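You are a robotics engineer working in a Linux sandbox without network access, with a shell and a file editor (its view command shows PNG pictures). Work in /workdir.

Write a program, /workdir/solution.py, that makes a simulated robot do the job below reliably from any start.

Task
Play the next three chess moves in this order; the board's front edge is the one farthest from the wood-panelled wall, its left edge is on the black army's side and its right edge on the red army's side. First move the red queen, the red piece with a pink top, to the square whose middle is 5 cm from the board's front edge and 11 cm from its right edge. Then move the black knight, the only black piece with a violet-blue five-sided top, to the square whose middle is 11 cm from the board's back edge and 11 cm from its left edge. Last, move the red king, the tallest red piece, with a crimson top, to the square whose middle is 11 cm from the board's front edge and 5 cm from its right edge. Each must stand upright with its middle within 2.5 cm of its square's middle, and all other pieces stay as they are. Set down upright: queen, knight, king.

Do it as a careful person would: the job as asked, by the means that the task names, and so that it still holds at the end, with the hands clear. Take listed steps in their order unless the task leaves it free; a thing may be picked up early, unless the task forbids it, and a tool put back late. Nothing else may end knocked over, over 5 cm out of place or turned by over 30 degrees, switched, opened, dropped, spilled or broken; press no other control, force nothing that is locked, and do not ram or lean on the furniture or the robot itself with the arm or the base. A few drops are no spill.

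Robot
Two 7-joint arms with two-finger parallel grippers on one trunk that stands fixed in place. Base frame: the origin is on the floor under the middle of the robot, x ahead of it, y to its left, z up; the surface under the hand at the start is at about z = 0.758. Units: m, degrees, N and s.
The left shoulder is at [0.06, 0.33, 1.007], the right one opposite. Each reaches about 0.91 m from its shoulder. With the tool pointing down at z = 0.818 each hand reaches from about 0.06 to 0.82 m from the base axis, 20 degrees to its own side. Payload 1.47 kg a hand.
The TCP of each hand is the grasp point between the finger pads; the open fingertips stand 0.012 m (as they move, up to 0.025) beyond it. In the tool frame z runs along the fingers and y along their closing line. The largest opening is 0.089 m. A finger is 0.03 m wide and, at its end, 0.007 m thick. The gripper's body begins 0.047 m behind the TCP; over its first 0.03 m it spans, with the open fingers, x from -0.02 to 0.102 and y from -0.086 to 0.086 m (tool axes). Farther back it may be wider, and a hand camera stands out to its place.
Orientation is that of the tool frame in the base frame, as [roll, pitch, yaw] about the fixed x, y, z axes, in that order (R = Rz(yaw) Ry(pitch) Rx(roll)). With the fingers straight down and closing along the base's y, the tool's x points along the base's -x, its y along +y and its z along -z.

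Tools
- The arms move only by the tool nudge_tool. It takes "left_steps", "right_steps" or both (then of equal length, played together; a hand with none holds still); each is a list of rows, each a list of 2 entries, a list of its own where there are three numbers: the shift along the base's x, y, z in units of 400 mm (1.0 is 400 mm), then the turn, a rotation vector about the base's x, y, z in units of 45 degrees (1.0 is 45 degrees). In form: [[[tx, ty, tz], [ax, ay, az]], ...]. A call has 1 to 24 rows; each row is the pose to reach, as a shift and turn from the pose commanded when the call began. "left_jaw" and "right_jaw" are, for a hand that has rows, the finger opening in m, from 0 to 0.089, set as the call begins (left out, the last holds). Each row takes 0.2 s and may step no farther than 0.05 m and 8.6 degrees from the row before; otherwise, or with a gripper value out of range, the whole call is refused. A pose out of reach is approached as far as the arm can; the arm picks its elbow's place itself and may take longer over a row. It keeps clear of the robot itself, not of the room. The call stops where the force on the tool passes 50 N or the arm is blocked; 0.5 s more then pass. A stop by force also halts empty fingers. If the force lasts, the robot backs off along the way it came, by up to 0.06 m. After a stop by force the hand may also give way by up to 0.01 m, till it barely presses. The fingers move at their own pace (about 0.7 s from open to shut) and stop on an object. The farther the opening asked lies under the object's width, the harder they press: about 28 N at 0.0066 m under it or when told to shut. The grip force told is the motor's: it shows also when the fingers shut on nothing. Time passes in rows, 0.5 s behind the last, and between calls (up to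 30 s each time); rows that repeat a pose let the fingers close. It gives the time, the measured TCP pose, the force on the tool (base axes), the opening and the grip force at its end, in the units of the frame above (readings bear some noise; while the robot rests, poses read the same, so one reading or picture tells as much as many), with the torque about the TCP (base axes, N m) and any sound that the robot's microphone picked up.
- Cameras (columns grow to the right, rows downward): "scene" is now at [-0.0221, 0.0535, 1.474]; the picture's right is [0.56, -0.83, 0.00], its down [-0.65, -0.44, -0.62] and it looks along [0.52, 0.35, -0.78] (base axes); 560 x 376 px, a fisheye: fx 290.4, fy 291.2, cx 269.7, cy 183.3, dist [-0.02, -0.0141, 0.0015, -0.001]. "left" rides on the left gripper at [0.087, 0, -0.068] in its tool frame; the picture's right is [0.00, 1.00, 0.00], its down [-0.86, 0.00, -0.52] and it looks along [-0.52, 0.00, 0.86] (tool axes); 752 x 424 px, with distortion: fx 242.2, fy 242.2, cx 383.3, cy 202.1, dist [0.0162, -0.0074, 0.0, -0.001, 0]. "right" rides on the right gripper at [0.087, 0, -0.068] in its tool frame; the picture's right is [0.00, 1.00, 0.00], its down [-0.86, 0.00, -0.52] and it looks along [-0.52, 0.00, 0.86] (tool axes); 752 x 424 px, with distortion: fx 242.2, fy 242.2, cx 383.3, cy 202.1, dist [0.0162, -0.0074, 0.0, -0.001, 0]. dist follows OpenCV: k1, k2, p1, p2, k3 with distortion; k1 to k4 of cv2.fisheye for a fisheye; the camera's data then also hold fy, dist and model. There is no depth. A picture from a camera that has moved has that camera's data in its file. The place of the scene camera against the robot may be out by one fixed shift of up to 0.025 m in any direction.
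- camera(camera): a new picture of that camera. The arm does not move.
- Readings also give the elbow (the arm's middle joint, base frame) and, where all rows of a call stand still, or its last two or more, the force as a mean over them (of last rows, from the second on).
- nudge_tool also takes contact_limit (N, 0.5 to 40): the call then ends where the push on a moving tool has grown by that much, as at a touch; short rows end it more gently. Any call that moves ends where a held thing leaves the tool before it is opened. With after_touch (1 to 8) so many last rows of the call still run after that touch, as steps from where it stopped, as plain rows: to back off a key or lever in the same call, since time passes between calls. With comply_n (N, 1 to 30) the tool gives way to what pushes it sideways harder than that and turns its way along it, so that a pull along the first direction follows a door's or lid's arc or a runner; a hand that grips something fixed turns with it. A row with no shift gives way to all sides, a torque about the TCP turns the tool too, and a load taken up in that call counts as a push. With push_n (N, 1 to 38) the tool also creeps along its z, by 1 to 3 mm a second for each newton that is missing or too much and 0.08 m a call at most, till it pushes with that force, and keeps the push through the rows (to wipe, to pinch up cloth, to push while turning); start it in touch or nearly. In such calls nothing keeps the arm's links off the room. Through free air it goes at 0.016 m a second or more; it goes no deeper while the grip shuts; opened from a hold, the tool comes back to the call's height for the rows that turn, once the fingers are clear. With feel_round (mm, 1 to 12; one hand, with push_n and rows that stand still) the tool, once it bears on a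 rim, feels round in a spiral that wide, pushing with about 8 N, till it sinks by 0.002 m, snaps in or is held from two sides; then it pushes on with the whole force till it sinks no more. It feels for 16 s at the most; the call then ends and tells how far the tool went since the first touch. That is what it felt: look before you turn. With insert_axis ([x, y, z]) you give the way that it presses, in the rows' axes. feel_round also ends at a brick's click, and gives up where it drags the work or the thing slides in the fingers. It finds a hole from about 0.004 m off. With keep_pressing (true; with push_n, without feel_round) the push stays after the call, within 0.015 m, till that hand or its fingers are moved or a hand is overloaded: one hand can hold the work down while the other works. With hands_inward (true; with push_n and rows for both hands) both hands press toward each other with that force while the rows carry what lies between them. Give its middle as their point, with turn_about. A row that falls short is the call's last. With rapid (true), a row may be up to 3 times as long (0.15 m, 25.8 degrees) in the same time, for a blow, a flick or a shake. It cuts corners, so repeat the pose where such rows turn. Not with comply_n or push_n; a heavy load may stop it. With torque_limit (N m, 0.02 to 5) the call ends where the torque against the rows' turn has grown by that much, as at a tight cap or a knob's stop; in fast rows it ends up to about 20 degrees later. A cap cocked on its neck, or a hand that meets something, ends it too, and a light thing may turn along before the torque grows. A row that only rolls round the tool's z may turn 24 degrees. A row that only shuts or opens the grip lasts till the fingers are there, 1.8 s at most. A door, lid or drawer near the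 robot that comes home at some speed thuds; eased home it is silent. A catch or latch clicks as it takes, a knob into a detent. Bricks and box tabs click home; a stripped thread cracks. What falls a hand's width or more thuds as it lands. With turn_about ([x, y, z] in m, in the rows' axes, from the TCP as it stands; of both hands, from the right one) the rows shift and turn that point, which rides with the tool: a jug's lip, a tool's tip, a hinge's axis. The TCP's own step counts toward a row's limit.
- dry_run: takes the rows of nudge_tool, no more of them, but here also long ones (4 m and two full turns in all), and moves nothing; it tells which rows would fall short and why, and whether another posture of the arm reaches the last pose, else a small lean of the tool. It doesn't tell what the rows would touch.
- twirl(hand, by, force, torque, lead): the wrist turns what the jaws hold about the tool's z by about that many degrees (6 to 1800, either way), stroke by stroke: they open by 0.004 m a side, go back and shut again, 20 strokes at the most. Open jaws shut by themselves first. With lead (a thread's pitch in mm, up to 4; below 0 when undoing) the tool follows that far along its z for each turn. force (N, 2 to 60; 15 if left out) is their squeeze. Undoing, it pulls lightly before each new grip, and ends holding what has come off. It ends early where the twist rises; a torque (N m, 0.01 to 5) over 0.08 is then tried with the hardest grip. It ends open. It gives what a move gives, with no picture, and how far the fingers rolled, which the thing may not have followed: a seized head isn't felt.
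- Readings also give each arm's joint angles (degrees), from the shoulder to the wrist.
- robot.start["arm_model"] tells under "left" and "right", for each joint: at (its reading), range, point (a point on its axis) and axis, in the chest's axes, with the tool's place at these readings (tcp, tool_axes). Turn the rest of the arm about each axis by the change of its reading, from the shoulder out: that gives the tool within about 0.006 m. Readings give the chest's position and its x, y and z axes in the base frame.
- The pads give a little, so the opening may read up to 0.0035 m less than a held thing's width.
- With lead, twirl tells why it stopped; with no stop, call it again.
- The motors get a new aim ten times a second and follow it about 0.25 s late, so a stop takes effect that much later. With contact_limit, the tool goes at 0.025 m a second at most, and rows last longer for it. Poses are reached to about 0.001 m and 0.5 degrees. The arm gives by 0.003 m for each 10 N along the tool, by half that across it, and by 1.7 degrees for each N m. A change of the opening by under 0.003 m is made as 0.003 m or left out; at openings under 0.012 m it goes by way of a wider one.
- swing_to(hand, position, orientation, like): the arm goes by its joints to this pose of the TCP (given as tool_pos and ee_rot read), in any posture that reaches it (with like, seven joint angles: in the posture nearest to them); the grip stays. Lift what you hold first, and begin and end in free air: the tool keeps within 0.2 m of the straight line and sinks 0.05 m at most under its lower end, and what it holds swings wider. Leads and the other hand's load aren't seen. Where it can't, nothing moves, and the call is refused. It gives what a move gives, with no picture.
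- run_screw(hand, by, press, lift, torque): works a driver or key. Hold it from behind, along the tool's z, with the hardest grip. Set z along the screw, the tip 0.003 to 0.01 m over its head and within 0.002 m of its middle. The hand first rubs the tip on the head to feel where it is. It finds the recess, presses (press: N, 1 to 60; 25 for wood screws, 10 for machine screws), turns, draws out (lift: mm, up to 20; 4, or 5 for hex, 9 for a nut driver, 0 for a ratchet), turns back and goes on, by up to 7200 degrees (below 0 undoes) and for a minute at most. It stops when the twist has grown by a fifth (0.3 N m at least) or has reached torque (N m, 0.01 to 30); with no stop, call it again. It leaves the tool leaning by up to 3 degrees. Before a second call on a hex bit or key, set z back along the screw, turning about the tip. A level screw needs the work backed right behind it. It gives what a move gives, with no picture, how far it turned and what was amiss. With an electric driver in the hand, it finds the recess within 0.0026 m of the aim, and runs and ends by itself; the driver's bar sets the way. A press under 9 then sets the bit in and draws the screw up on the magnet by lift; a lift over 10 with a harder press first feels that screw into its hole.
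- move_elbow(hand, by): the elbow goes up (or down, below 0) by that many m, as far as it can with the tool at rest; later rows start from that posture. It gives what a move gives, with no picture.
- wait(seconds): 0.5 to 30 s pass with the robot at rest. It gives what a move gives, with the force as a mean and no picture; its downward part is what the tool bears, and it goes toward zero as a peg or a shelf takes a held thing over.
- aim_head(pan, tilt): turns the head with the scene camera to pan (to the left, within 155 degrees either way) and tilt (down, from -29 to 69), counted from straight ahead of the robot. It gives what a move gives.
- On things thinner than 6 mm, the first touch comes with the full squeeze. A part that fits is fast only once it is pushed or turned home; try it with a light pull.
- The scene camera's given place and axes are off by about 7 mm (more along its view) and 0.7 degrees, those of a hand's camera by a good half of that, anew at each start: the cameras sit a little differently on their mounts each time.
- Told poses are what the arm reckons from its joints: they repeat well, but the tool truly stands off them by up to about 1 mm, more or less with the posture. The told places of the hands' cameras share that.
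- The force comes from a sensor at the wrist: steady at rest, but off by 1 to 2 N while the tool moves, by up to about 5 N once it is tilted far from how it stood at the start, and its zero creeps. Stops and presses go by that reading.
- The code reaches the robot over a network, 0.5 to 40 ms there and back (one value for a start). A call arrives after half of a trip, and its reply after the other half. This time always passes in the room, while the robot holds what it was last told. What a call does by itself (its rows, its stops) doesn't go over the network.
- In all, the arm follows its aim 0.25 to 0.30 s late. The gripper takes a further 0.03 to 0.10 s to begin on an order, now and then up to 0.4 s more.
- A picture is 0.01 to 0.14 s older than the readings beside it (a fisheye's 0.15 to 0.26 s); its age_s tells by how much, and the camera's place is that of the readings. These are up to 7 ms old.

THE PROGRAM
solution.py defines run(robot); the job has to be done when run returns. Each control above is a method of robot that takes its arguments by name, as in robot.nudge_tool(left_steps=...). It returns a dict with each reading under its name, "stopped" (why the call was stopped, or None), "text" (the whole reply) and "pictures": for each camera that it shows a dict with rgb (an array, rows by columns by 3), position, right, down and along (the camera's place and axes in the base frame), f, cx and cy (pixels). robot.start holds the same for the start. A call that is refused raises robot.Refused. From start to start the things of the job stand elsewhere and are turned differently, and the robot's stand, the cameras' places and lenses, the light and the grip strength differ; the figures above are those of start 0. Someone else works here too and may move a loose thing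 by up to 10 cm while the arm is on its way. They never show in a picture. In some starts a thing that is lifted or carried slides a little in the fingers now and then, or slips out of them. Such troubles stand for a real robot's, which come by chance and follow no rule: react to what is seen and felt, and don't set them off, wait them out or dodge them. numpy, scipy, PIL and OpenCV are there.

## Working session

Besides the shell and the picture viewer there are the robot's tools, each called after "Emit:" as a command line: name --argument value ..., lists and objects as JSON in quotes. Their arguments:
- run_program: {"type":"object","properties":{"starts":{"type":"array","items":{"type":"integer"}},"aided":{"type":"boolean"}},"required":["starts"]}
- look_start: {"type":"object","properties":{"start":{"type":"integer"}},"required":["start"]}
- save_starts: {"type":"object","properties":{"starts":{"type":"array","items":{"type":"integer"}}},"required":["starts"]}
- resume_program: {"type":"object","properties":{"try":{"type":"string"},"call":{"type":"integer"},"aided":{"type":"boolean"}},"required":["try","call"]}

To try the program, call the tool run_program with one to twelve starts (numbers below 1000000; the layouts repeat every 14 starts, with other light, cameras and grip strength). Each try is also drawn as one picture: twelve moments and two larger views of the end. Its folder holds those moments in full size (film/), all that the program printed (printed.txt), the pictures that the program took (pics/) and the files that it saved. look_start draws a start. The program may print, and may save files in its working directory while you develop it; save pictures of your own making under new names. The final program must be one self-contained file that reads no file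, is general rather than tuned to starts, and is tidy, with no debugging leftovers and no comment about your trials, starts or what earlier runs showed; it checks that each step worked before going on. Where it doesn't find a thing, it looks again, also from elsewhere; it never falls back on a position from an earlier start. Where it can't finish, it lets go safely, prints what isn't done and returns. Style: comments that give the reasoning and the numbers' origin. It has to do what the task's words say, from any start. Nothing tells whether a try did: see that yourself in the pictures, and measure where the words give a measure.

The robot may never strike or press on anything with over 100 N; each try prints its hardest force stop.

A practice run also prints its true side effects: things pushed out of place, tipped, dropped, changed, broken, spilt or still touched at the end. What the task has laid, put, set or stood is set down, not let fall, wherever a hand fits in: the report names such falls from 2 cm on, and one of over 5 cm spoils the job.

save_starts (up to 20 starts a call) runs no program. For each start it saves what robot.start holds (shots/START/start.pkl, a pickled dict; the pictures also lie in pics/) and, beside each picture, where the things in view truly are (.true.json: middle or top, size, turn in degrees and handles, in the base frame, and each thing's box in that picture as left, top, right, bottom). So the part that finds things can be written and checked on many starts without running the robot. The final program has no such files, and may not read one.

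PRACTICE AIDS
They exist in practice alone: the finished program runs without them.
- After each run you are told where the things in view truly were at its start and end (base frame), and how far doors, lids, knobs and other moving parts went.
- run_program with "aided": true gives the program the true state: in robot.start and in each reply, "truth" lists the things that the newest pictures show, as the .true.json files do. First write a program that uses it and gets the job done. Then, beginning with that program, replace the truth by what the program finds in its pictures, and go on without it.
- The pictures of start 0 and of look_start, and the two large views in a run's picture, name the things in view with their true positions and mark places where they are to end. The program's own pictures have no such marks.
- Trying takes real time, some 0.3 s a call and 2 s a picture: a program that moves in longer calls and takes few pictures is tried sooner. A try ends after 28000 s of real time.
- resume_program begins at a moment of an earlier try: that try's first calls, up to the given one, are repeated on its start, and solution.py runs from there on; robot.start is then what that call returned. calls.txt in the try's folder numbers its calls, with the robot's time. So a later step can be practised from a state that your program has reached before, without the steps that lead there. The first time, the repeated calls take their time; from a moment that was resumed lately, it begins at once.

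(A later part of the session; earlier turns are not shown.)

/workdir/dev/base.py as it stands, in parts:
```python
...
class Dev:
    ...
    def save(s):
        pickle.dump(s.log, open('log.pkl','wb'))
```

Emit:
run_program --starts '[31,32,33,34,35,36,4817,60233,191919,407552,718306,955041]'

```text
start 31: the program ran to its end; ended at 223 s after 138 calls; force stops 0; side effects: none; picture: runs/019_start31/film.png
truly, at the start (base frame, m): chess queen middle [0.714, -0.052, 0.801], turned -31.0 degrees; chess square g5 top [0.63, 0.034, 0.778], turned -90.0 degrees; chess knight middle [0.656, 0.097, 0.798], turned -78.0 degrees; chess square d4 top [0.712, 0.066, 0.778], turned -90.0 degrees; chess king middle [0.685, -0.051, 0.803], turned -48.0 degrees; chess square e7 top [0.686, -0.022, 0.778], turned -90.0 degrees; chess rook middle [0.596, 0.148, 0.795], turned -90.0 degrees; usb plug middle [0.573, 0.278, 0.762], turned -124.0 degrees; chess bishop middle [0.659, 0.147, 0.798], turned 2.0 degrees; chess king middle [0.686, 0.154, 0.803], turned -10.0 degrees; chess pawn middle [0.601, 0.12, 0.793], turned -52.0 degrees; chess pawn middle [0.627, 0.12, 0.793], turned 60.0 degrees; chess pawn middle [0.654, 0.122, 0.793], turned -60.0 degrees; chess queen middle [0.712, 0.155, 0.801], turned -60.0 degrees; chess pawn middle [0.681, 0.121, 0.793], turned 0.0 degrees; chess bishop middle [0.735, 0.151, 0.798], turned 10.0 degrees
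truly, at the end (base frame, m): chess queen middle [0.629, 0.034, 0.801], turned -61.0 degrees; chess square g5 top [0.63, 0.034, 0.778], turned -90.0 degrees; chess knight middle [0.713, 0.065, 0.798], turned -77.0 degrees; chess square d4 top [0.712, 0.066, 0.778], turned -90.0 degrees; chess king middle [0.685, -0.022, 0.803], turned -46.0 degrees; chess square e7 top [0.686, -0.022, 0.778], turned -90.0 degrees; usb lead middle [0.722, 0.357, 0.76]; clock start key middle [0.786, -0.505, 0.787], slid to -0.0 (shut 0.0, open 0.002); usb plug middle [0.573, 0.278, 0.762], turned -124.0 degrees; clock minutes key middle [0.786, -0.55, 0.787], slid to -0.0 (shut 0.0, open 0.002); clock rocker middle [0.813, -0.55, 0.787], turned to 6.0 degrees (shut -6.0, open 6.0); clock clear key middle [0.786, -0.595, 0.787], slid to -0.0 (shut 0.0, open 0.002); clock battery lid middle [0.85, -0.55, 0.787], turned to -0.0 degrees (shut 0.0, open 110.0); chess clock middle [0.82, -0.55, 0.764], turned -90.0 degrees; chess king middle [0.686, 0.154, 0.803], turned -10.0 degrees; chess bishop middle [0.659, 0.147, 0.798], turned 2.0 degrees
truly, parts that move: clock start key slides from 0 (shut) to 2 (open) mm: -0 at the start, -0 to -0 on the way, -0 at the end; clock minutes key slides from 0 (shut) to 2 (open) mm: -0 at the start, -0 to -0 on the way, -0 at the end; clock rocker turns from -6 (shut) to 6 (open) degrees: 6 at the start, 6 to 6 on the way, 6 at the end; clock clear key slides from 0 (shut) to 2 (open) mm: -0 at the start, -0 to -0 on the way, -0 at the end; clock battery lid turns from 0 (shut) to 110 (open) degrees: -0 at the start, -0 to -0 on the way, -0 at the end; chess board half turns from 0 (shut) to 180 (open) degrees: 0 at the start, 0 to 0 on the way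, 0 at the end
The red queen's move is done.
The black knight's move is done.
The red king's move is done.

start 32: the program ran to its end; ended at 186 s after 114 calls; force stops 0; side effects: none; picture: runs/019_start32/film.png
truly, at the start (base frame, m): chess queen middle [0.714, -0.152, 0.801], turned -31.0 degrees; chess square g5 top [0.63, -0.066, 0.778], turned -90.0 degrees; chess knight middle [0.656, -0.003, 0.798], turned -78.0 degrees; chess square d4 top [0.712, -0.034, 0.778], turned -90.0 degrees; chess king middle [0.685, -0.151, 0.803], turned -48.0 degrees; chess square e7 top [0.686, -0.122, 0.778], turned -90.0 degrees; chess rook middle [0.596, 0.048, 0.795], turned -90.0 degrees; chess pawn middle [0.601, 0.02, 0.793], turned -52.0 degrees; chess pawn middle [0.627, 0.02, 0.793], turned 60.0 degrees; chess bishop middle [0.659, 0.047, 0.798], turned 2.0 degrees; chess pawn middle [0.654, 0.022, 0.793], turned -60.0 degrees; chess king middle [0.686, 0.054, 0.803], turned -10.0 degrees; usb plug middle [0.573, 0.178, 0.762], turned -124.0 degrees; chess pawn middle [0.681, 0.021, 0.793], turned 0.0 degrees; chess queen middle [0.712, 0.055, 0.801], turned -60.0 degrees; chess pawn middle [0.708, 0.02, 0.793], turned 30.0 degrees
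truly, at the end (base frame, m): chess queen middle [0.629, -0.066, 0.801], turned -60.0 degrees; chess square g5 top [0.63, -0.066, 0.778], turned -90.0 degrees; chess knight middle [0.714, -0.034, 0.798], turned -78.0 degrees; chess square d4 top [0.712, -0.034, 0.778], turned -90.0 degrees; chess king middle [0.685, -0.121, 0.803], turned -48.0 degrees; chess square e7 top [0.686, -0.122, 0.778], turned -90.0 degrees; usb lead middle [0.722, 0.257, 0.76]; clock start key middle [0.786, -0.605, 0.787], slid to -0.0 (shut 0.0, open 0.002); chess knight middle [0.632, -0.153, 0.798], turned -60.0 degrees; chess rook middle [0.604, -0.152, 0.795], turned -91.0 degrees; chess bishop middle [0.657, -0.15, 0.798], turned -4.0 degrees; clock minutes key middle [0.786, -0.65, 0.787], slid to -0.0 (shut 0.0, open 0.002); usb plug middle [0.573, 0.178, 0.762], turned -124.0 degrees; clock rocker middle [0.813, -0.65, 0.787], turned to 6.0 degrees (shut -6.0, open 6.0); chess bishop middle [0.743, -0.152, 0.798], turned -32.0 degrees; chess pawn middle [0.628, -0.122, 0.793], turned -140.0 degrees
truly, parts that move: clock rocker turns from -6 (shut) to 6 (open) degrees: 6 at the start, 6 to 6 on the way, 6 at the end; chess board half turns from 0 (shut) to 180 (open) degrees: 0 at the start, 0 to 0 on the way, 0 at the end; clock start key slides from 0 (shut) to 2 (open) mm: -0 at the start, -0 to -0 on the way, -0 at the end; clock minutes key slides from 0 (shut) to 2 (open) mm: -0 at the start, -0 to -0 on the way, -0 at the end
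The red queen's move is done.
The black knight's move is done.
The red king's move is done.

start 33: the program ran to its end; ended at 218 s after 132 calls; force stops 0; side effects: none; picture: runs/019_start33/film.png
truly, at the start (base frame, m): chess square g5 top [0.63, -0.016, 0.778], turned -90.0 degrees; chess knight middle [0.656, 0.047, 0.798], turned -78.0 degrees; chess square d4 top [0.712, 0.016, 0.778], turned -90.0 degrees; chess king middle [0.685, -0.101, 0.803], turned -48.0 degrees; chess square e7 top [0.686, -0.072, 0.778], turned -90.0 degrees; chess rook middle [0.596, 0.098, 0.795], turned -90.0 degrees; chess pawn middle [0.601, 0.07, 0.793], turned -52.0 degrees; usb plug middle [0.573, 0.228, 0.762], turned -124.0 degrees; chess pawn middle [0.627, 0.07, 0.793], turned 60.0 degrees; chess bishop middle [0.659, 0.097, 0.798], turned 2.0 degrees; chess rook middle [0.604, -0.102, 0.795], turned -91.0 degrees; chess pawn middle [0.654, 0.072, 0.793], turned -60.0 degrees; chess knight middle [0.632, -0.103, 0.798], turned -60.0 degrees; chess king middle [0.686, 0.104, 0.803], turned -10.0 degrees; chess pawn middle [0.604, -0.071, 0.793], turned -98.0 degrees; chess pawn middle [0.681, 0.071, 0.793], turned 0.0 degrees
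truly, at the end (base frame, m): chess queen middle [0.628, -0.015, 0.801], turned -62.0 degrees; chess square g5 top [0.63, -0.016, 0.778], turned -90.0 degrees; chess knight middle [0.715, 0.016, 0.798], turned -79.0 degrees; chess square d4 top [0.712, 0.016, 0.778], turned -90.0 degrees; chess king middle [0.683, -0.071, 0.803], turned -48.0 degrees; chess square e7 top [0.686, -0.072, 0.778], turned -90.0 degrees; usb lead middle [0.722, 0.307, 0.76]; clock start key middle [0.786, -0.555, 0.787], slid to -0.0 (shut 0.0, open 0.002); usb plug middle [0.573, 0.228, 0.762], turned -124.0 degrees; clock minutes key middle [0.786, -0.6, 0.787], slid to -0.0 (shut 0.0, open 0.002); clock rocker middle [0.813, -0.6, 0.787], turned to 6.0 degrees (shut -6.0, open 6.0); clock clear key middle [0.786, -0.645, 0.787], slid to -0.0 (shut 0.0, open 0.002); clock battery lid middle [0.85, -0.6, 0.787], turned to -0.0 degrees (shut 0.0, open 110.0); chess clock middle [0.82, -0.6, 0.764], turned -90.0 degrees; chess knight middle [0.632, -0.103, 0.798], turned -60.0 degrees; chess king middle [0.686, 0.104, 0.803], turned -10.0 degrees
truly, parts that move: clock start key slides from 0 (shut) to 2 (open) mm: -0 at the start, -0 to -0 on the way, -0 at the end; clock minutes key slides from 0 (shut) to 2 (open) mm: -0 at the start, -0 to -0 on the way, -0 at the end; clock rocker turns from -6 (shut) to 6 (open) degrees: 6 at the start, 6 to 6 on the way, 6 at the end; clock clear key slides from 0 (shut) to 2 (open) mm: -0 at the start, -0 to -0 on the way, -0 at the end; clock battery lid turns from 0 (shut) to 110 (open) degrees: -0 at the start, -0 to -0 on the way, -0 at the end; chess board half turns from 0 (shut) to 180 (open) degrees: 0 at the start, 0 to 0 on the way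, 0 at the end
The red queen's move is done.
The black knight's move is done.
The red king's move is done.

start 34: the program ran to its end; ended at 216 s after 137 calls; force stops 0; side effects: none; picture: runs/019_start34/film.png
truly, at the start (base frame, m): chess queen middle [0.714, -0.052, 0.801], turned -31.0 degrees; chess square g5 top [0.63, 0.034, 0.778], turned -90.0 degrees; chess knight middle [0.656, 0.097, 0.798], turned -78.0 degrees; chess square d4 top [0.712, 0.066, 0.778], turned -90.0 degrees; chess king middle [0.685, -0.051, 0.803], turned -48.0 degrees; chess square e7 top [0.686, -0.022, 0.778], turned -90.0 degrees; chess rook middle [0.596, 0.148, 0.795], turned -90.0 degrees; chess pawn middle [0.601, 0.12, 0.793], turned -52.0 degrees; chess rook middle [0.604, -0.052, 0.795], turned -91.0 degrees; usb plug middle [0.573, 0.278, 0.762], turned -124.0 degrees; chess pawn middle [0.627, 0.12, 0.793], turned 60.0 degrees; chess knight middle [0.632, -0.053, 0.798], turned -60.0 degrees; chess pawn middle [0.604, -0.021, 0.793], turned -98.0 degrees; chess bishop middle [0.659, 0.147, 0.798], turned 2.0 degrees; chess pawn middle [0.654, 0.122, 0.793], turned -60.0 degrees; chess pawn middle [0.628, -0.022, 0.793], turned -140.0 degrees
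truly, at the end (base frame, m): chess queen middle [0.632, 0.035, 0.801], turned -59.0 degrees; chess square g5 top [0.63, 0.034, 0.778], turned -90.0 degrees; chess knight middle [0.712, 0.066, 0.798], turned -80.0 degrees; chess square d4 top [0.712, 0.066, 0.778], turned -90.0 degrees; chess king middle [0.687, -0.02, 0.803], turned -47.0 degrees; chess square e7 top [0.686, -0.022, 0.778], turned -90.0 degrees; usb lead middle [0.722, 0.357, 0.76]; usb plug middle [0.573, 0.278, 0.762], turned -124.0 degrees; clock rocker middle [0.813, -0.55, 0.787], turned to 6.0 degrees (shut -6.0, open 6.0); clock battery lid middle [0.85, -0.55, 0.787], turned to -0.0 degrees (shut 0.0, open 110.0); chess clock middle [0.82, -0.55, 0.764], turned -90.0 degrees; chess king middle [0.686, 0.154, 0.803], turned -10.0 degrees; chess bishop middle [0.659, 0.147, 0.798], turned 2.0 degrees; chess rook middle [0.596, 0.148, 0.795], turned -90.0 degrees; chess queen middle [0.712, 0.155, 0.801], turned -60.0 degrees; chess bishop middle [0.735, 0.151, 0.798], turned 10.0 degrees
truly, parts that move: clock start key slides from 0 (shut) to 2 (open) mm: -0 at the start, -0 to -0 on the way, -0 at the end; clock minutes key slides from 0 (shut) to 2 (open) mm: -0 at the start, -0 to -0 on the way, -0 at the end; clock rocker turns from -6 (shut) to 6 (open) degrees: 6 at the start, 6 to 6 on the way, 6 at the end; clock clear key slides from 0 (shut) to 2 (open) mm: -0 at the start, -0 to -0 on the way, -0 at the end; clock battery lid turns from 0 (shut) to 110 (open) degrees: -0 at the start, -0 to -0 on the way, -0 at the end; chess board half turns from 0 (shut) to 180 (open) degrees: 0 at the start, 0 to 0 on the way, 0 at the end
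The red queen's move is done.
The black knight's move is done.
The red king's move is done.

start 35: the program ran to its end; ended at 184 s after 114 calls; force stops 0; side effects: none; picture: runs/019_start35/film.png
truly, at the start (base frame, m): chess queen middle [0.714, -0.152, 0.801], turned -31.0 degrees; chess square g5 top [0.63, -0.066, 0.778], turned -90.0 degrees; chess knight middle [0.656, -0.003, 0.798], turned -78.0 degrees; chess square d4 top [0.712, -0.034, 0.778], turned -90.0 degrees; chess king middle [0.685, -0.151, 0.803], turned -48.0 degrees; chess square e7 top [0.686, -0.122, 0.778], turned -90.0 degrees; chess rook middle [0.596, 0.048, 0.795], turned -90.0 degrees; chess rook middle [0.604, -0.152, 0.795], turned -91.0 degrees; usb plug middle [0.573, 0.178, 0.762], turned -124.0 degrees; chess knight middle [0.632, -0.153, 0.798], turned -60.0 degrees; chess pawn middle [0.601, 0.02, 0.793], turned -52.0 degrees; chess bishop middle [0.657, -0.15, 0.798], turned -4.0 degrees; chess pawn middle [0.604, -0.121, 0.793], turned -98.0 degrees; chess pawn middle [0.627, 0.02, 0.793], turned 60.0 degrees; chess pawn middle [0.628, -0.121, 0.793], turned -140.0 degrees; chess bishop middle [0.659, 0.047, 0.798], turned 2.0 degrees
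truly, at the end (base frame, m): chess queen middle [0.629, -0.065, 0.801], turned -60.0 degrees; chess square g5 top [0.63, -0.066, 0.778], turned -90.0 degrees; chess knight middle [0.713, -0.034, 0.798], turned -92.0 degrees; chess square d4 top [0.712, -0.034, 0.778], turned -90.0 degrees; chess king middle [0.684, -0.121, 0.803], turned -47.0 degrees; chess square e7 top [0.686, -0.122, 0.778], turned -90.0 degrees; usb lead middle [0.721, 0.257, 0.76]; clock start key middle [0.786, -0.605, 0.787], slid to -0.0 (shut 0.0, open 0.002); chess knight middle [0.632, -0.153, 0.798], turned -60.0 degrees; chess rook middle [0.604, -0.152, 0.795], turned -91.0 degrees; chess bishop middle [0.657, -0.15, 0.798], turned -4.0 degrees; clock minutes key middle [0.786, -0.65, 0.787], slid to -0.0 (shut 0.0, open 0.002); usb plug middle [0.573, 0.178, 0.762], turned -124.0 degrees; clock rocker middle [0.813, -0.649, 0.787], turned to 6.0 degrees (shut -6.0, open 6.0); chess bishop middle [0.743, -0.151, 0.798], turned -32.0 degrees; chess pawn middle [0.628, -0.121, 0.793], turned -140.0 degrees
truly, parts that move: clock start key slides from 0 (shut) to 2 (open) mm: -0 at the start, -0 to -0 on the way, -0 at the end; clock minutes key slides from 0 (shut) to 2 (open) mm: -0 at the start, -0 to -0 on the way, -0 at the end; clock rocker turns from -6 (shut) to 6 (open) degrees: 6 at the start, 6 to 6 on the way, 6 at the end; chess board half turns from 0 (shut) to 180 (open) degrees: 0 at the start, 0 to 0 on the way, 0 at the end
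The red queen's move is done.
The black knight's move is done.
The red king's move is done.

start 36: the program ran to its end; ended at 219 s after 134 calls; force stops 0; side effects: none; picture: runs/019_start36/film.png
truly, at the start (base frame, m): chess queen middle [0.714, -0.102, 0.801], turned -31.0 degrees; chess square g5 top [0.63, -0.016, 0.778], turned -90.0 degrees; chess knight middle [0.656, 0.047, 0.798], turned -78.0 degrees; chess square d4 top [0.712, 0.016, 0.778], turned -90.0 degrees; chess king middle [0.685, -0.101, 0.803], turned -48.0 degrees; chess square e7 top [0.686, -0.072, 0.778], turned -90.0 degrees; usb plug middle [0.573, 0.228, 0.762], turned -124.0 degrees; chess rook middle [0.596, 0.098, 0.795], turned -90.0 degrees; chess pawn middle [0.601, 0.07, 0.793], turned -52.0 degrees; chess bishop middle [0.659, 0.097, 0.798], turned 2.0 degrees; chess pawn middle [0.627, 0.07, 0.793], turned 60.0 degrees; chess king middle [0.686, 0.104, 0.803], turned -10.0 degrees; chess pawn middle [0.654, 0.072, 0.793], turned -60.0 degrees; chess queen middle [0.712, 0.105, 0.801], turned -60.0 degrees; chess rook middle [0.604, -0.102, 0.795], turned -91.0 degrees; chess pawn middle [0.681, 0.071, 0.793], turned 0.0 degrees
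truly, at the end (base frame, m): chess queen middle [0.627, -0.017, 0.801], turned -67.0 degrees; chess square g5 top [0.63, -0.016, 0.778], turned -90.0 degrees; chess knight middle [0.714, 0.017, 0.798], turned -79.0 degrees; chess square d4 top [0.712, 0.016, 0.778], turned -90.0 degrees; chess king middle [0.683, -0.073, 0.803], turned -47.0 degrees; chess square e7 top [0.686, -0.072, 0.778], turned -90.0 degrees; usb lead middle [0.722, 0.307, 0.76]; clock start key middle [0.786, -0.555, 0.787], slid to -0.0 (shut 0.0, open 0.002); usb plug middle [0.573, 0.228, 0.762], turned -124.0 degrees; clock minutes key middle [0.786, -0.6, 0.787], slid to -0.0 (shut 0.0, open 0.002); clock rocker middle [0.813, -0.6, 0.787], turned to 6.0 degrees (shut -6.0, open 6.0); clock clear key middle [0.786, -0.645, 0.787], slid to -0.0 (shut 0.0, open 0.002); clock battery lid middle [0.85, -0.6, 0.787], turned to -0.0 degrees (shut 0.0, open 110.0); chess clock middle [0.82, -0.6, 0.764], turned -90.0 degrees; chess knight middle [0.632, -0.103, 0.798], turned -60.0 degrees; chess king middle [0.686, 0.104, 0.803], turned -10.0 degrees
truly, parts that move: clock start key slides from 0 (shut) to 2 (open) mm: -0 at the start, -0 to -0 on the way, -0 at the end; clock minutes key slides from 0 (shut) to 2 (open) mm: -0 at the start, -0 to -0 on the way, -0 at the end; clock rocker turns from -6 (shut) to 6 (open) degrees: 6 at the start, 6 to 6 on the way, 6 at the end; clock clear key slides from 0 (shut) to 2 (open) mm: -0 at the start, -0 to -0 on the way, -0 at the end; clock battery lid turns from 0 (shut) to 110 (open) degrees: -0 at the start, -0 to -0 on the way, -0 at the end; chess board half turns from 0 (shut) to 180 (open) degrees: 0 at the start, 0 to 0 on the way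, 0 at the end
The red queen's move is done.
The black knight's move is done.
The red king's move is done.

start 4817: the program ran to its end; ended at 184 s after 114 calls; force stops 0; side effects: none; picture: runs/019_start4817/film.png
truly, at the start (base frame, m): chess queen middle [0.714, -0.152, 0.801], turned -31.0 degrees; chess square g5 top [0.63, -0.066, 0.778], turned -90.0 degrees; chess knight middle [0.656, -0.003, 0.798], turned -78.0 degrees; chess square d4 top [0.712, -0.034, 0.778], turned -90.0 degrees; chess king middle [0.685, -0.151, 0.803], turned -48.0 degrees; chess square e7 top [0.686, -0.122, 0.778], turned -90.0 degrees; chess rook middle [0.596, 0.048, 0.795], turned -90.0 degrees; usb plug middle [0.573, 0.178, 0.762], turned -124.0 degrees; chess pawn middle [0.601, 0.02, 0.793], turned -52.0 degrees; chess rook middle [0.604, -0.152, 0.795], turned -91.0 degrees; chess knight middle [0.632, -0.153, 0.798], turned -60.0 degrees; chess pawn middle [0.627, 0.02, 0.793], turned 60.0 degrees; chess bishop middle [0.659, 0.047, 0.798], turned 2.0 degrees; chess bishop middle [0.657, -0.15, 0.798], turned -4.0 degrees; chess pawn middle [0.654, 0.022, 0.793], turned -60.0 degrees; chess king middle [0.686, 0.054, 0.803], turned -10.0 degrees
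truly, at the end (base frame, m): chess queen middle [0.63, -0.066, 0.801], turned -60.0 degrees; chess square g5 top [0.63, -0.066, 0.778], turned -90.0 degrees; chess knight middle [0.713, -0.034, 0.798], turned -78.0 degrees; chess square d4 top [0.712, -0.034, 0.778], turned -90.0 degrees; chess king middle [0.685, -0.122, 0.803], turned -47.0 degrees; chess square e7 top [0.686, -0.122, 0.778], turned -90.0 degrees; usb lead middle [0.721, 0.257, 0.76]; clock start key middle [0.786, -0.605, 0.787], slid to -0.0 (shut 0.0, open 0.002); chess knight middle [0.632, -0.153, 0.798], turned -60.0 degrees; chess rook middle [0.604, -0.152, 0.795], turned -91.0 degrees; chess bishop middle [0.657, -0.15, 0.798], turned -4.0 degrees; clock minutes key middle [0.786, -0.65, 0.787], slid to -0.0 (shut 0.0, open 0.002); usb plug middle [0.573, 0.178, 0.762], turned -124.0 degrees; chess bishop middle [0.743, -0.151, 0.798], turned -32.0 degrees; clock rocker middle [0.813, -0.649, 0.787], turned to 6.0 degrees (shut -6.0, open 6.0); chess pawn middle [0.628, -0.121, 0.793], turned -140.0 degrees
truly, parts that move: clock start key slides from 0 (shut) to 2 (open) mm: -0 at the start, -0 to -0 on the way, -0 at the end; clock minutes key slides from 0 (shut) to 2 (open) mm: -0 at the start, -0 to -0 on the way, -0 at the end; clock rocker turns from -6 (shut) to 6 (open) degrees: 6 at the start, 6 to 6 on the way, 6 at the end; chess board half turns from 0 (shut) to 180 (open) degrees: 0 at the start, 0 to 0 on the way, 0 at the end
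The red queen's move is done.
The black knight's move is done.
The red king's move is done.

start 60233: the program ran to its end; ended at 218 s after 134 calls; force stops 0; side effects: none; picture: runs/019_start60233/film.png
truly, at the start (base frame, m): chess queen middle [0.714, -0.102, 0.801], turned -31.0 degrees; chess square g5 top [0.63, -0.016, 0.778], turned -90.0 degrees; chess knight middle [0.656, 0.047, 0.798], turned -78.0 degrees; chess square d4 top [0.712, 0.016, 0.778], turned -90.0 degrees; chess king middle [0.685, -0.101, 0.803], turned -48.0 degrees; chess square e7 top [0.686, -0.072, 0.778], turned -90.0 degrees; chess rook middle [0.604, -0.102, 0.795], turned -91.0 degrees; chess knight middle [0.632, -0.103, 0.798], turned -60.0 degrees; chess bishop middle [0.657, -0.1, 0.798], turned -4.0 degrees; chess pawn middle [0.604, -0.071, 0.793], turned -98.0 degrees; chess rook middle [0.596, 0.098, 0.795], turned -90.0 degrees; chess pawn middle [0.628, -0.072, 0.793], turned -140.0 degrees; chess pawn middle [0.601, 0.07, 0.793], turned -52.0 degrees; chess pawn middle [0.656, -0.071, 0.793], turned -35.0 degrees; chess pawn middle [0.627, 0.07, 0.793], turned 60.0 degrees; usb plug middle [0.573, 0.228, 0.762], turned -124.0 degrees
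truly, at the end (base frame, m): chess queen middle [0.63, -0.014, 0.801], turned -60.0 degrees; chess square g5 top [0.63, -0.016, 0.778], turned -90.0 degrees; chess knight middle [0.714, 0.016, 0.798], turned -78.0 degrees; chess square d4 top [0.712, 0.016, 0.778], turned -90.0 degrees; chess king middle [0.685, -0.072, 0.803], turned -48.0 degrees; chess square e7 top [0.686, -0.072, 0.778], turned -90.0 degrees; usb lead middle [0.722, 0.307, 0.76]; clock start key middle [0.786, -0.555, 0.787], slid to -0.0 (shut 0.0, open 0.002); usb plug middle [0.573, 0.228, 0.762], turned -124.0 degrees; clock minutes key middle [0.786, -0.6, 0.787], slid to -0.0 (shut 0.0, open 0.002); clock rocker middle [0.813, -0.6, 0.787], turned to 6.0 degrees (shut -6.0, open 6.0); clock clear key middle [0.786, -0.645, 0.787], slid to -0.0 (shut 0.0, open 0.002); clock battery lid middle [0.85, -0.6, 0.787], turned to -0.0 degrees (shut 0.0, open 110.0); chess clock middle [0.82, -0.6, 0.764], turned -90.0 degrees; chess knight middle [0.632, -0.103, 0.798], turned -60.0 degrees; chess king middle [0.686, 0.104, 0.803], turned -10.0 degrees
truly, parts that move: clock start key slides from 0 (shut) to 2 (open) mm: -0 at the start, -0 to -0 on the way, -0 at the end; clock minutes key slides from 0 (shut) to 2 (open) mm: -0 at the start, -0 to -0 on the way, -0 at the end; clock rocker turns from -6 (shut) to 6 (open) degrees: 6 at the start, 6 to 6 on the way, 6 at the end; clock clear key slides from 0 (shut) to 2 (open) mm: -0 at the start, -0 to -0 on the way, -0 at the end; clock battery lid turns from 0 (shut) to 110 (open) degrees: -0 at the start, -0 to -0 on the way, -0 at the end; chess board half turns from 0 (shut) to 180 (open) degrees: 0 at the start, 0 to 0 on the way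, 0 at the end
The red queen's move is done.
The black knight's move is done.
The red king's move is done.

start 191919: the program ran to its end; ended at 184 s after 112 calls; force stops 0; side effects: none; picture: runs/019_start191919/film.png
truly, at the start (base frame, m): chess queen middle [0.714, -0.152, 0.801], turned -31.0 degrees; chess square g5 top [0.63, -0.066, 0.778], turned -90.0 degrees; chess knight middle [0.656, -0.003, 0.798], turned -78.0 degrees; chess square d4 top [0.712, -0.034, 0.778], turned -90.0 degrees; chess king middle [0.685, -0.151, 0.803], turned -48.0 degrees; chess square e7 top [0.686, -0.122, 0.778], turned -90.0 degrees; chess rook middle [0.596, 0.048, 0.795], turned -90.0 degrees; chess pawn middle [0.601, 0.02, 0.793], turned -52.0 degrees; usb plug middle [0.573, 0.178, 0.762], turned -124.0 degrees; chess pawn middle [0.627, 0.02, 0.793], turned 60.0 degrees; chess bishop middle [0.659, 0.047, 0.798], turned 2.0 degrees; chess rook middle [0.604, -0.152, 0.795], turned -91.0 degrees; chess pawn middle [0.654, 0.022, 0.793], turned -60.0 degrees; chess knight middle [0.632, -0.153, 0.798], turned -60.0 degrees; chess king middle [0.686, 0.054, 0.803], turned -10.0 degrees; chess pawn middle [0.604, -0.121, 0.793], turned -98.0 degrees
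truly, at the end (base frame, m): chess queen middle [0.628, -0.066, 0.801], turned -60.0 degrees; chess square g5 top [0.63, -0.066, 0.778], turned -90.0 degrees; chess knight middle [0.712, -0.033, 0.798], turned -78.0 degrees; chess square d4 top [0.712, -0.034, 0.778], turned -90.0 degrees; chess king middle [0.685, -0.122, 0.803], turned -48.0 degrees; chess square e7 top [0.686, -0.122, 0.778], turned -90.0 degrees; usb lead middle [0.722, 0.257, 0.76]; clock start key middle [0.786, -0.605, 0.787], slid to -0.0 (shut 0.0, open 0.002); chess knight middle [0.632, -0.153, 0.798], turned -60.0 degrees; chess rook middle [0.604, -0.152, 0.795], turned -91.0 degrees; chess bishop middle [0.657, -0.15, 0.798], turned -4.0 degrees; clock minutes key middle [0.786, -0.65, 0.787], slid to -0.0 (shut 0.0, open 0.002); usb plug middle [0.573, 0.178, 0.762], turned -124.0 degrees; clock rocker middle [0.813, -0.65, 0.787], turned to 6.0 degrees (shut -6.0, open 6.0); chess bishop middle [0.743, -0.152, 0.798], turned -32.0 degrees; chess pawn middle [0.628, -0.122, 0.793], turned -140.0 degrees
truly, parts that move: clock start key slides from 0 (shut) to 2 (open) mm: -0 at the start, -0 to -0 on the way, -0 at the end; clock minutes key slides from 0 (shut) to 2 (open) mm: -0 at the start, -0 to -0 on the way, -0 at the end; clock rocker turns from -6 (shut) to 6 (open) degrees: 6 at the start, 6 to 6 on the way, 6 at the end; chess board half turns from 0 (shut) to 180 (open) degrees: 0 at the start, 0 to 0 on the way, 0 at the end
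The red queen's move is done.
The black knight's move is done.
The red king's move is done.

start 407552: the program ran to its end; ended at 215 s after 130 calls; force stops 0; side effects: none; picture: runs/019_start407552/film.png
truly, at the start (base frame, m): chess queen middle [0.714, -0.102, 0.801], turned -31.0 degrees; chess square g5 top [0.63, -0.016, 0.778], turned -90.0 degrees; chess knight middle [0.656, 0.047, 0.798], turned -78.0 degrees; chess square d4 top [0.712, 0.016, 0.778], turned -90.0 degrees; chess king middle [0.685, -0.101, 0.803], turned -48.0 degrees; chess square e7 top [0.686, -0.072, 0.778], turned -90.0 degrees; chess rook middle [0.596, 0.098, 0.795], turned -90.0 degrees; chess pawn middle [0.601, 0.07, 0.793], turned -52.0 degrees; usb plug middle [0.573, 0.228, 0.762], turned -124.0 degrees; chess rook middle [0.604, -0.102, 0.795], turned -91.0 degrees; chess pawn middle [0.627, 0.07, 0.793], turned 60.0 degrees; chess pawn middle [0.604, -0.071, 0.793], turned -98.0 degrees; chess knight middle [0.632, -0.103, 0.798], turned -60.0 degrees; chess bishop middle [0.659, 0.097, 0.798], turned 2.0 degrees; chess pawn middle [0.654, 0.072, 0.793], turned -60.0 degrees; chess pawn middle [0.628, -0.072, 0.793], turned -140.0 degrees
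truly, at the end (base frame, m): chess queen middle [0.629, -0.015, 0.801], turned -60.0 degrees; chess square g5 top [0.63, -0.016, 0.778], turned -90.0 degrees; chess knight middle [0.714, 0.017, 0.798], turned -78.0 degrees; chess square d4 top [0.712, 0.016, 0.778], turned -90.0 degrees; chess king middle [0.685, -0.071, 0.803], turned -47.0 degrees; chess square e7 top [0.686, -0.072, 0.778], turned -90.0 degrees; usb lead middle [0.722, 0.307, 0.76]; usb plug middle [0.573, 0.228, 0.762], turned -124.0 degrees; clock minutes key middle [0.786, -0.6, 0.787], slid to -0.0 (shut 0.0, open 0.002); clock rocker middle [0.813, -0.6, 0.787], turned to 6.0 degrees (shut -6.0, open 6.0); clock battery lid middle [0.85, -0.6, 0.787], turned to -0.0 degrees (shut 0.0, open 110.0); chess clock middle [0.82, -0.6, 0.764], turned -90.0 degrees; chess knight middle [0.632, -0.103, 0.798], turned -60.0 degrees; chess rook middle [0.604, -0.102, 0.795], turned -91.0 degrees; chess king middle [0.686, 0.104, 0.803], turned -10.0 degrees; chess bishop middle [0.657, -0.1, 0.798], turned -4.0 degrees
truly, parts that move: clock start key slides from 0 (shut) to 2 (open) mm: -0 at the start, -0 to -0 on the way, -0 at the end; clock minutes key slides from 0 (shut) to 2 (open) mm: -0 at the start, -0 to -0 on the way, -0 at the end; clock rocker turns from -6 (shut) to 6 (open) degrees: 6 at the start, 6 to 6 on the way, 6 at the end; clock clear key slides from 0 (shut) to 2 (open) mm: -0 at the start, -0 to -0 on the way, -0 at the end; clock battery lid turns from 0 (shut) to 110 (open) degrees: -0 at the start, -0 to -0 on the way, -0 at the end; chess board half turns from 0 (shut) to 180 (open) degrees: 0 at the start, 0 to 0 on the way, 0 at the end
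The red queen's move is done.
The black knight's move is done.
The red king's move is done.

start 718306: the program ran to its end; ended at 214 s after 132 calls; force stops 0; side effects: none; picture: runs/019_start718306/film.png
truly, at the start (base frame, m): chess queen middle [0.714, -0.102, 0.801], turned -31.0 degrees; chess square g5 top [0.63, -0.016, 0.778], turned -90.0 degrees; chess knight middle [0.656, 0.047, 0.798], turned -78.0 degrees; chess square d4 top [0.712, 0.016, 0.778], turned -90.0 degrees; chess king middle [0.685, -0.101, 0.803], turned -48.0 degrees; chess square e7 top [0.686, -0.072, 0.778], turned -90.0 degrees; chess rook middle [0.604, -0.102, 0.795], turned -91.0 degrees; chess knight middle [0.632, -0.103, 0.798], turned -60.0 degrees; chess pawn middle [0.604, -0.071, 0.793], turned -98.0 degrees; chess bishop middle [0.657, -0.1, 0.798], turned -4.0 degrees; chess pawn middle [0.628, -0.072, 0.793], turned -140.0 degrees; chess rook middle [0.596, 0.098, 0.795], turned -90.0 degrees; chess pawn middle [0.656, -0.071, 0.793], turned -35.0 degrees; chess pawn middle [0.601, 0.07, 0.793], turned -52.0 degrees; usb plug middle [0.573, 0.228, 0.762], turned -124.0 degrees; chess pawn middle [0.627, 0.07, 0.793], turned 60.0 degrees
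truly, at the end (base frame, m): chess queen middle [0.628, -0.015, 0.801], turned -61.0 degrees; chess square g5 top [0.63, -0.016, 0.778], turned -90.0 degrees; chess knight middle [0.714, 0.016, 0.798], turned -78.0 degrees; chess square d4 top [0.712, 0.016, 0.778], turned -90.0 degrees; chess king middle [0.684, -0.074, 0.803], turned -46.0 degrees; chess square e7 top [0.686, -0.072, 0.778], turned -90.0 degrees; usb lead middle [0.722, 0.307, 0.76]; clock start key middle [0.786, -0.555, 0.787], slid to -0.0 (shut 0.0, open 0.002); usb plug middle [0.573, 0.228, 0.762], turned -124.0 degrees; clock minutes key middle [0.786, -0.6, 0.787], slid to -0.0 (shut 0.0, open 0.002); clock rocker middle [0.813, -0.6, 0.787], turned to 6.0 degrees (shut -6.0, open 6.0); clock clear key middle [0.786, -0.645, 0.787], slid to -0.0 (shut 0.0, open 0.002); clock battery lid middle [0.85, -0.6, 0.787], turned to -0.0 degrees (shut 0.0, open 110.0); chess clock middle [0.82, -0.6, 0.764], turned -90.0 degrees; chess knight middle [0.632, -0.103, 0.798], turned -60.0 degrees; chess king middle [0.686, 0.104, 0.803], turned -10.0 degrees
truly, parts that move: clock start key slides from 0 (shut) to 2 (open) mm: -0 at the start, -0 to -0 on the way, -0 at the end; clock minutes key slides from 0 (shut) to 2 (open) mm: -0 at the start, -0 to -0 on the way, -0 at the end; clock rocker turns from -6 (shut) to 6 (open) degrees: 6 at the start, 6 to 6 on the way, 6 at the end; clock clear key slides from 0 (shut) to 2 (open) mm: -0 at the start, -0 to -0 on the way, -0 at the end; clock battery lid turns from 0 (shut) to 110 (open) degrees: -0 at the start, -0 to -0 on the way, -0 at the end; chess board half turns from 0 (shut) to 180 (open) degrees: 0 at the start, 0 to 0 on the way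, 0 at the end
The red queen's move is done.
The black knight's move is done.
The red king's move is done.

start 955041: the program ran to its end; ended at 219 s after 133 calls; force stops 0; side effects: none; picture: runs/019_start955041/film.png
truly, at the start (base frame, m): chess queen middle [0.714, -0.052, 0.801], turned -31.0 degrees; chess square g5 top [0.63, 0.034, 0.778], turned -90.0 degrees; chess knight middle [0.656, 0.097, 0.798], turned -78.0 degrees; chess square d4 top [0.712, 0.066, 0.778], turned -90.0 degrees; chess king middle [0.685, -0.051, 0.803], turned -48.0 degrees; chess square e7 top [0.686, -0.022, 0.778], turned -90.0 degrees; chess rook middle [0.604, -0.052, 0.795], turned -91.0 degrees; chess knight middle [0.632, -0.053, 0.798], turned -60.0 degrees; chess bishop middle [0.657, -0.05, 0.798], turned -4.0 degrees; chess rook middle [0.596, 0.148, 0.795], turned -90.0 degrees; chess pawn middle [0.604, -0.021, 0.793], turned -98.0 degrees; chess pawn middle [0.601, 0.12, 0.793], turned -52.0 degrees; chess pawn middle [0.628, -0.022, 0.793], turned -140.0 degrees; chess pawn middle [0.656, -0.021, 0.793], turned -35.0 degrees; chess pawn middle [0.627, 0.12, 0.793], turned 60.0 degrees; usb plug middle [0.573, 0.278, 0.762], turned -124.0 degrees
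truly, at the end (base frame, m): chess queen middle [0.628, 0.034, 0.801], turned -60.0 degrees; chess square g5 top [0.63, 0.034, 0.778], turned -90.0 degrees; chess knight middle [0.713, 0.068, 0.798], turned -78.0 degrees; chess square d4 top [0.712, 0.066, 0.778], turned -90.0 degrees; chess king middle [0.686, -0.023, 0.803], turned -46.0 degrees; chess square e7 top [0.686, -0.022, 0.778], turned -90.0 degrees; usb lead middle [0.722, 0.357, 0.76]; usb plug middle [0.573, 0.278, 0.762], turned -124.0 degrees; clock rocker middle [0.813, -0.55, 0.787], turned to 6.0 degrees (shut -6.0, open 6.0); clock battery lid middle [0.85, -0.55, 0.787], turned to -0.0 degrees (shut 0.0, open 110.0); chess clock middle [0.82, -0.55, 0.764], turned -90.0 degrees; chess king middle [0.686, 0.154, 0.803], turned -10.0 degrees; chess bishop middle [0.659, 0.147, 0.798], turned 2.0 degrees; chess rook middle [0.596, 0.148, 0.795], turned -90.0 degrees; chess queen middle [0.712, 0.155, 0.801], turned -60.0 degrees; chess bishop middle [0.735, 0.151, 0.798], turned 10.0 degrees
truly, parts that move: clock start key slides from 0 (shut) to 2 (open) mm: -0 at the start, -0 to -0 on the way, -0 at the end; clock minutes key slides from 0 (shut) to 2 (open) mm: -0 at the start, -0 to -0 on the way, -0 at the end; clock rocker turns from -6 (shut) to 6 (open) degrees: 6 at the start, 6 to 6 on the way, 6 at the end; clock clear key slides from 0 (shut) to 2 (open) mm: -0 at the start, -0 to -0 on the way, -0 at the end; clock battery lid turns from 0 (shut) to 110 (open) degrees: -0 at the start, -0 to -0 on the way, -0 at the end; chess board half turns from 0 (shut) to 180 (open) degrees: 0 at the start, 0 to 0 on the way, 0 at the end
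The red queen's move is done.
The black knight's move is done.
The red king's move is done.
```

View /workdir/runs/019_start955041/film.png

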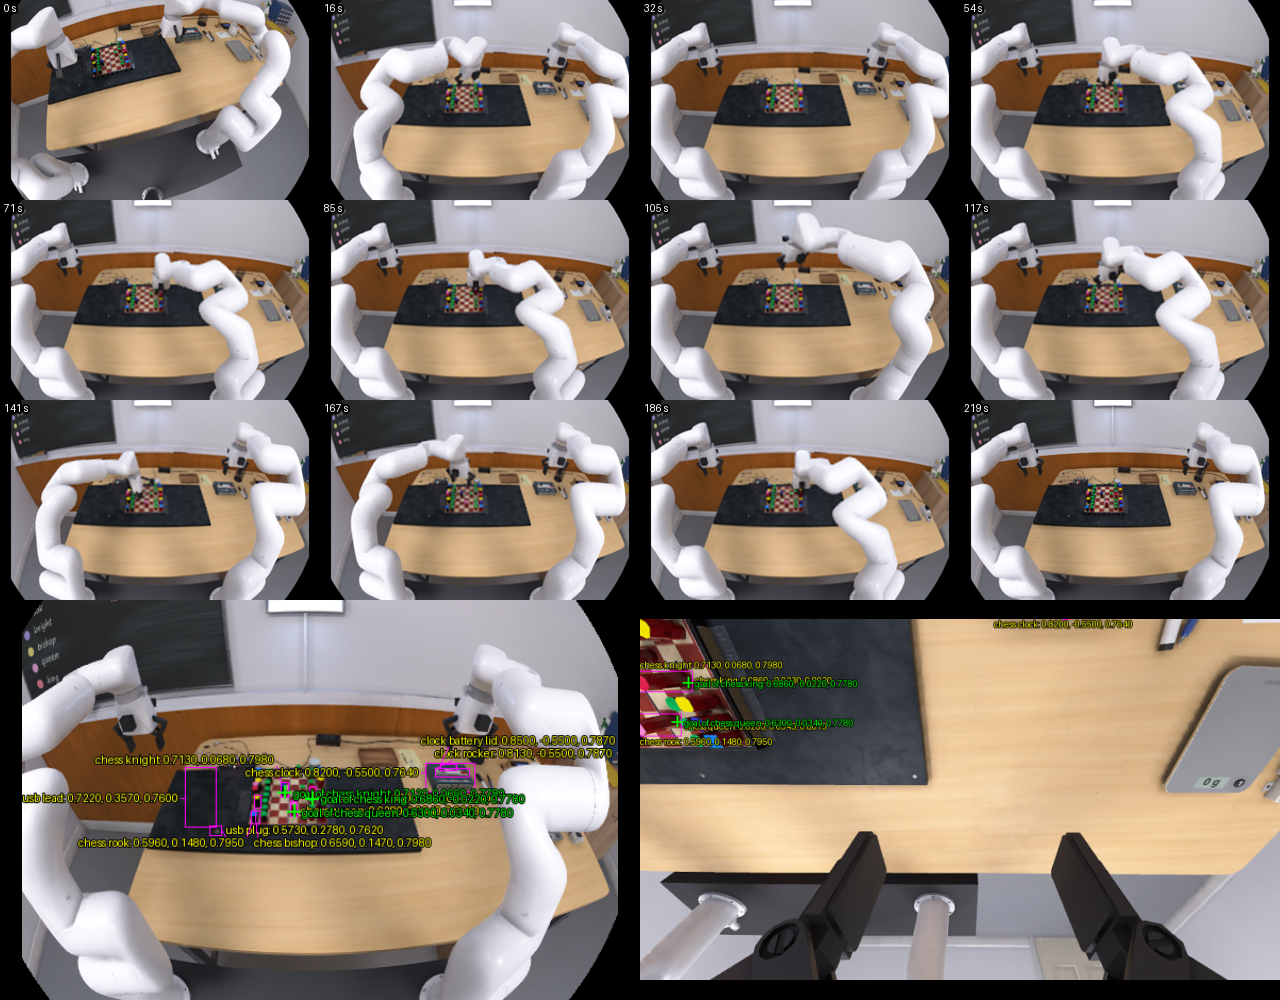

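```bash
cd /workdir && ls runs/019_start36 runs/019_start36/film; cat runs/019_*/printed.txt | sort | uniq -c; md5sum solution.py dev/main.py; tail -n 12 runs/019_start36/calls.txt | cut -c1-200
```

```text
runs/019_start36:
calls.txt
film
film.png
pics
printed.txt
solution.py

runs/019_start36/film:
00_0s.png
01_16s.png
02_33s.png
03_54s.png
04_72s.png
05_89s.png
06_100s.png
07_120s.png
08_142s.png
09_168s.png
10_188s.png
11_219s.png
     12 The black knight's move is done.
     12 The red king's move is done.
     12 The red queen's move is done.
b7a60f19284b2e5c8aacf91a50c91463  solution.py
b7a60f19284b2e5c8aacf91a50c91463  dev/main.py
123 203.0 s nudge_tool
124 203.0 s camera
125 205.8 s nudge_tool
126 205.8 s camera
127 208.6 s nudge_tool
128 208.6 s camera
129 211.4 s nudge_tool
130 211.5 s camera
131 214.3 s nudge_tool
132 214.3 s camera
133 215.2 s move_elbow
134 219.5 s nudge_tool
```

```bash
cd /workdir && python - <<'EOF'
import glob
from PIL import Image
ims=[]
for s in (955041,36,35):
    fs=sorted(f for f in glob.glob(f'runs/019_start{s}/pics/*.png') if 'scene' not in f)
    first=[f for f in fs if not f.split('/')[-1].startswith('000')][4]
    print(first, fs[-1])
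    ims.append((Image.open(first).crop((150,0,620,330)),Image.open(fs[-1]).crop((150,0,620,330))))
W=Image.new('RGB',(470*3,660))
for i,(a,b) in enumerate(ims):
    W.paste(a,(470*i,0)); W.paste(b,(470*i,330))
W.save('/tmp/show.png')
EOF
```

```text
runs/019_start955041/pics/019_left.png runs/019_start955041/pics/158_right.png
runs/019_start36/pics/019_left.png runs/019_start36/pics/160_right.png
runs/019_start35/pics/019_right.png runs/019_start35/pics/136_right.png
```

View /tmp/show.png

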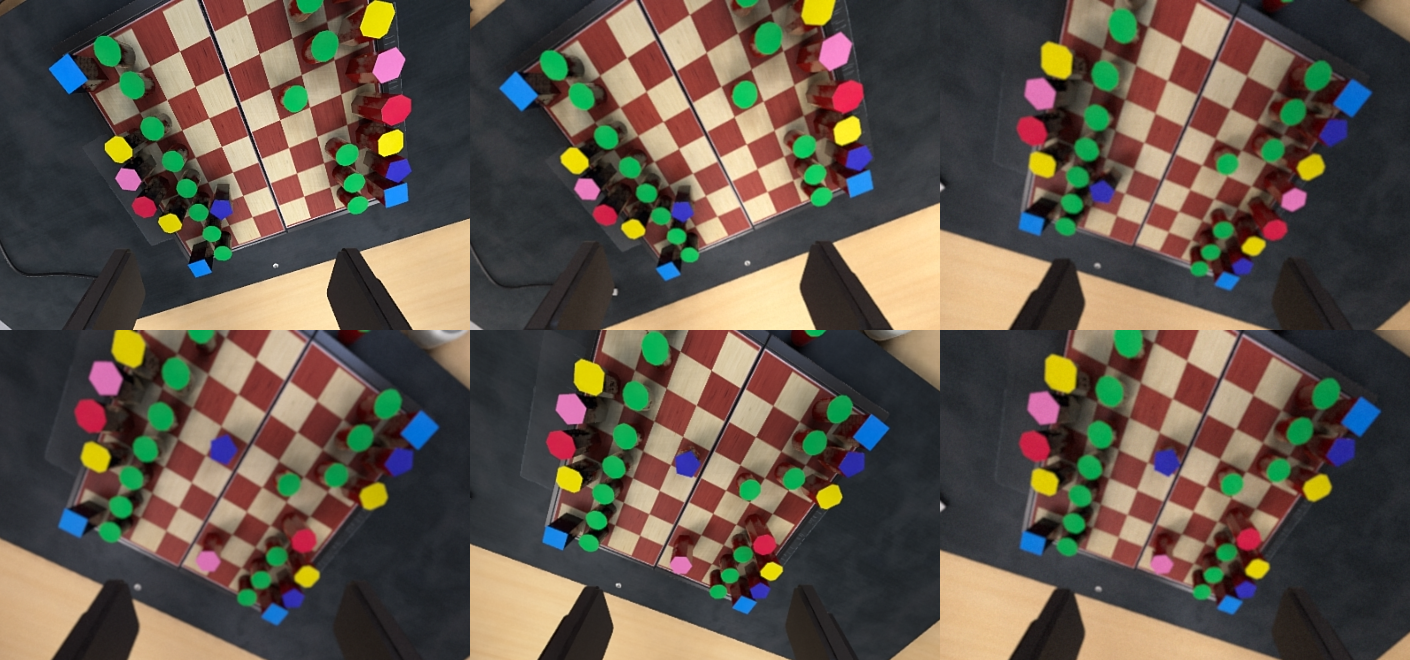

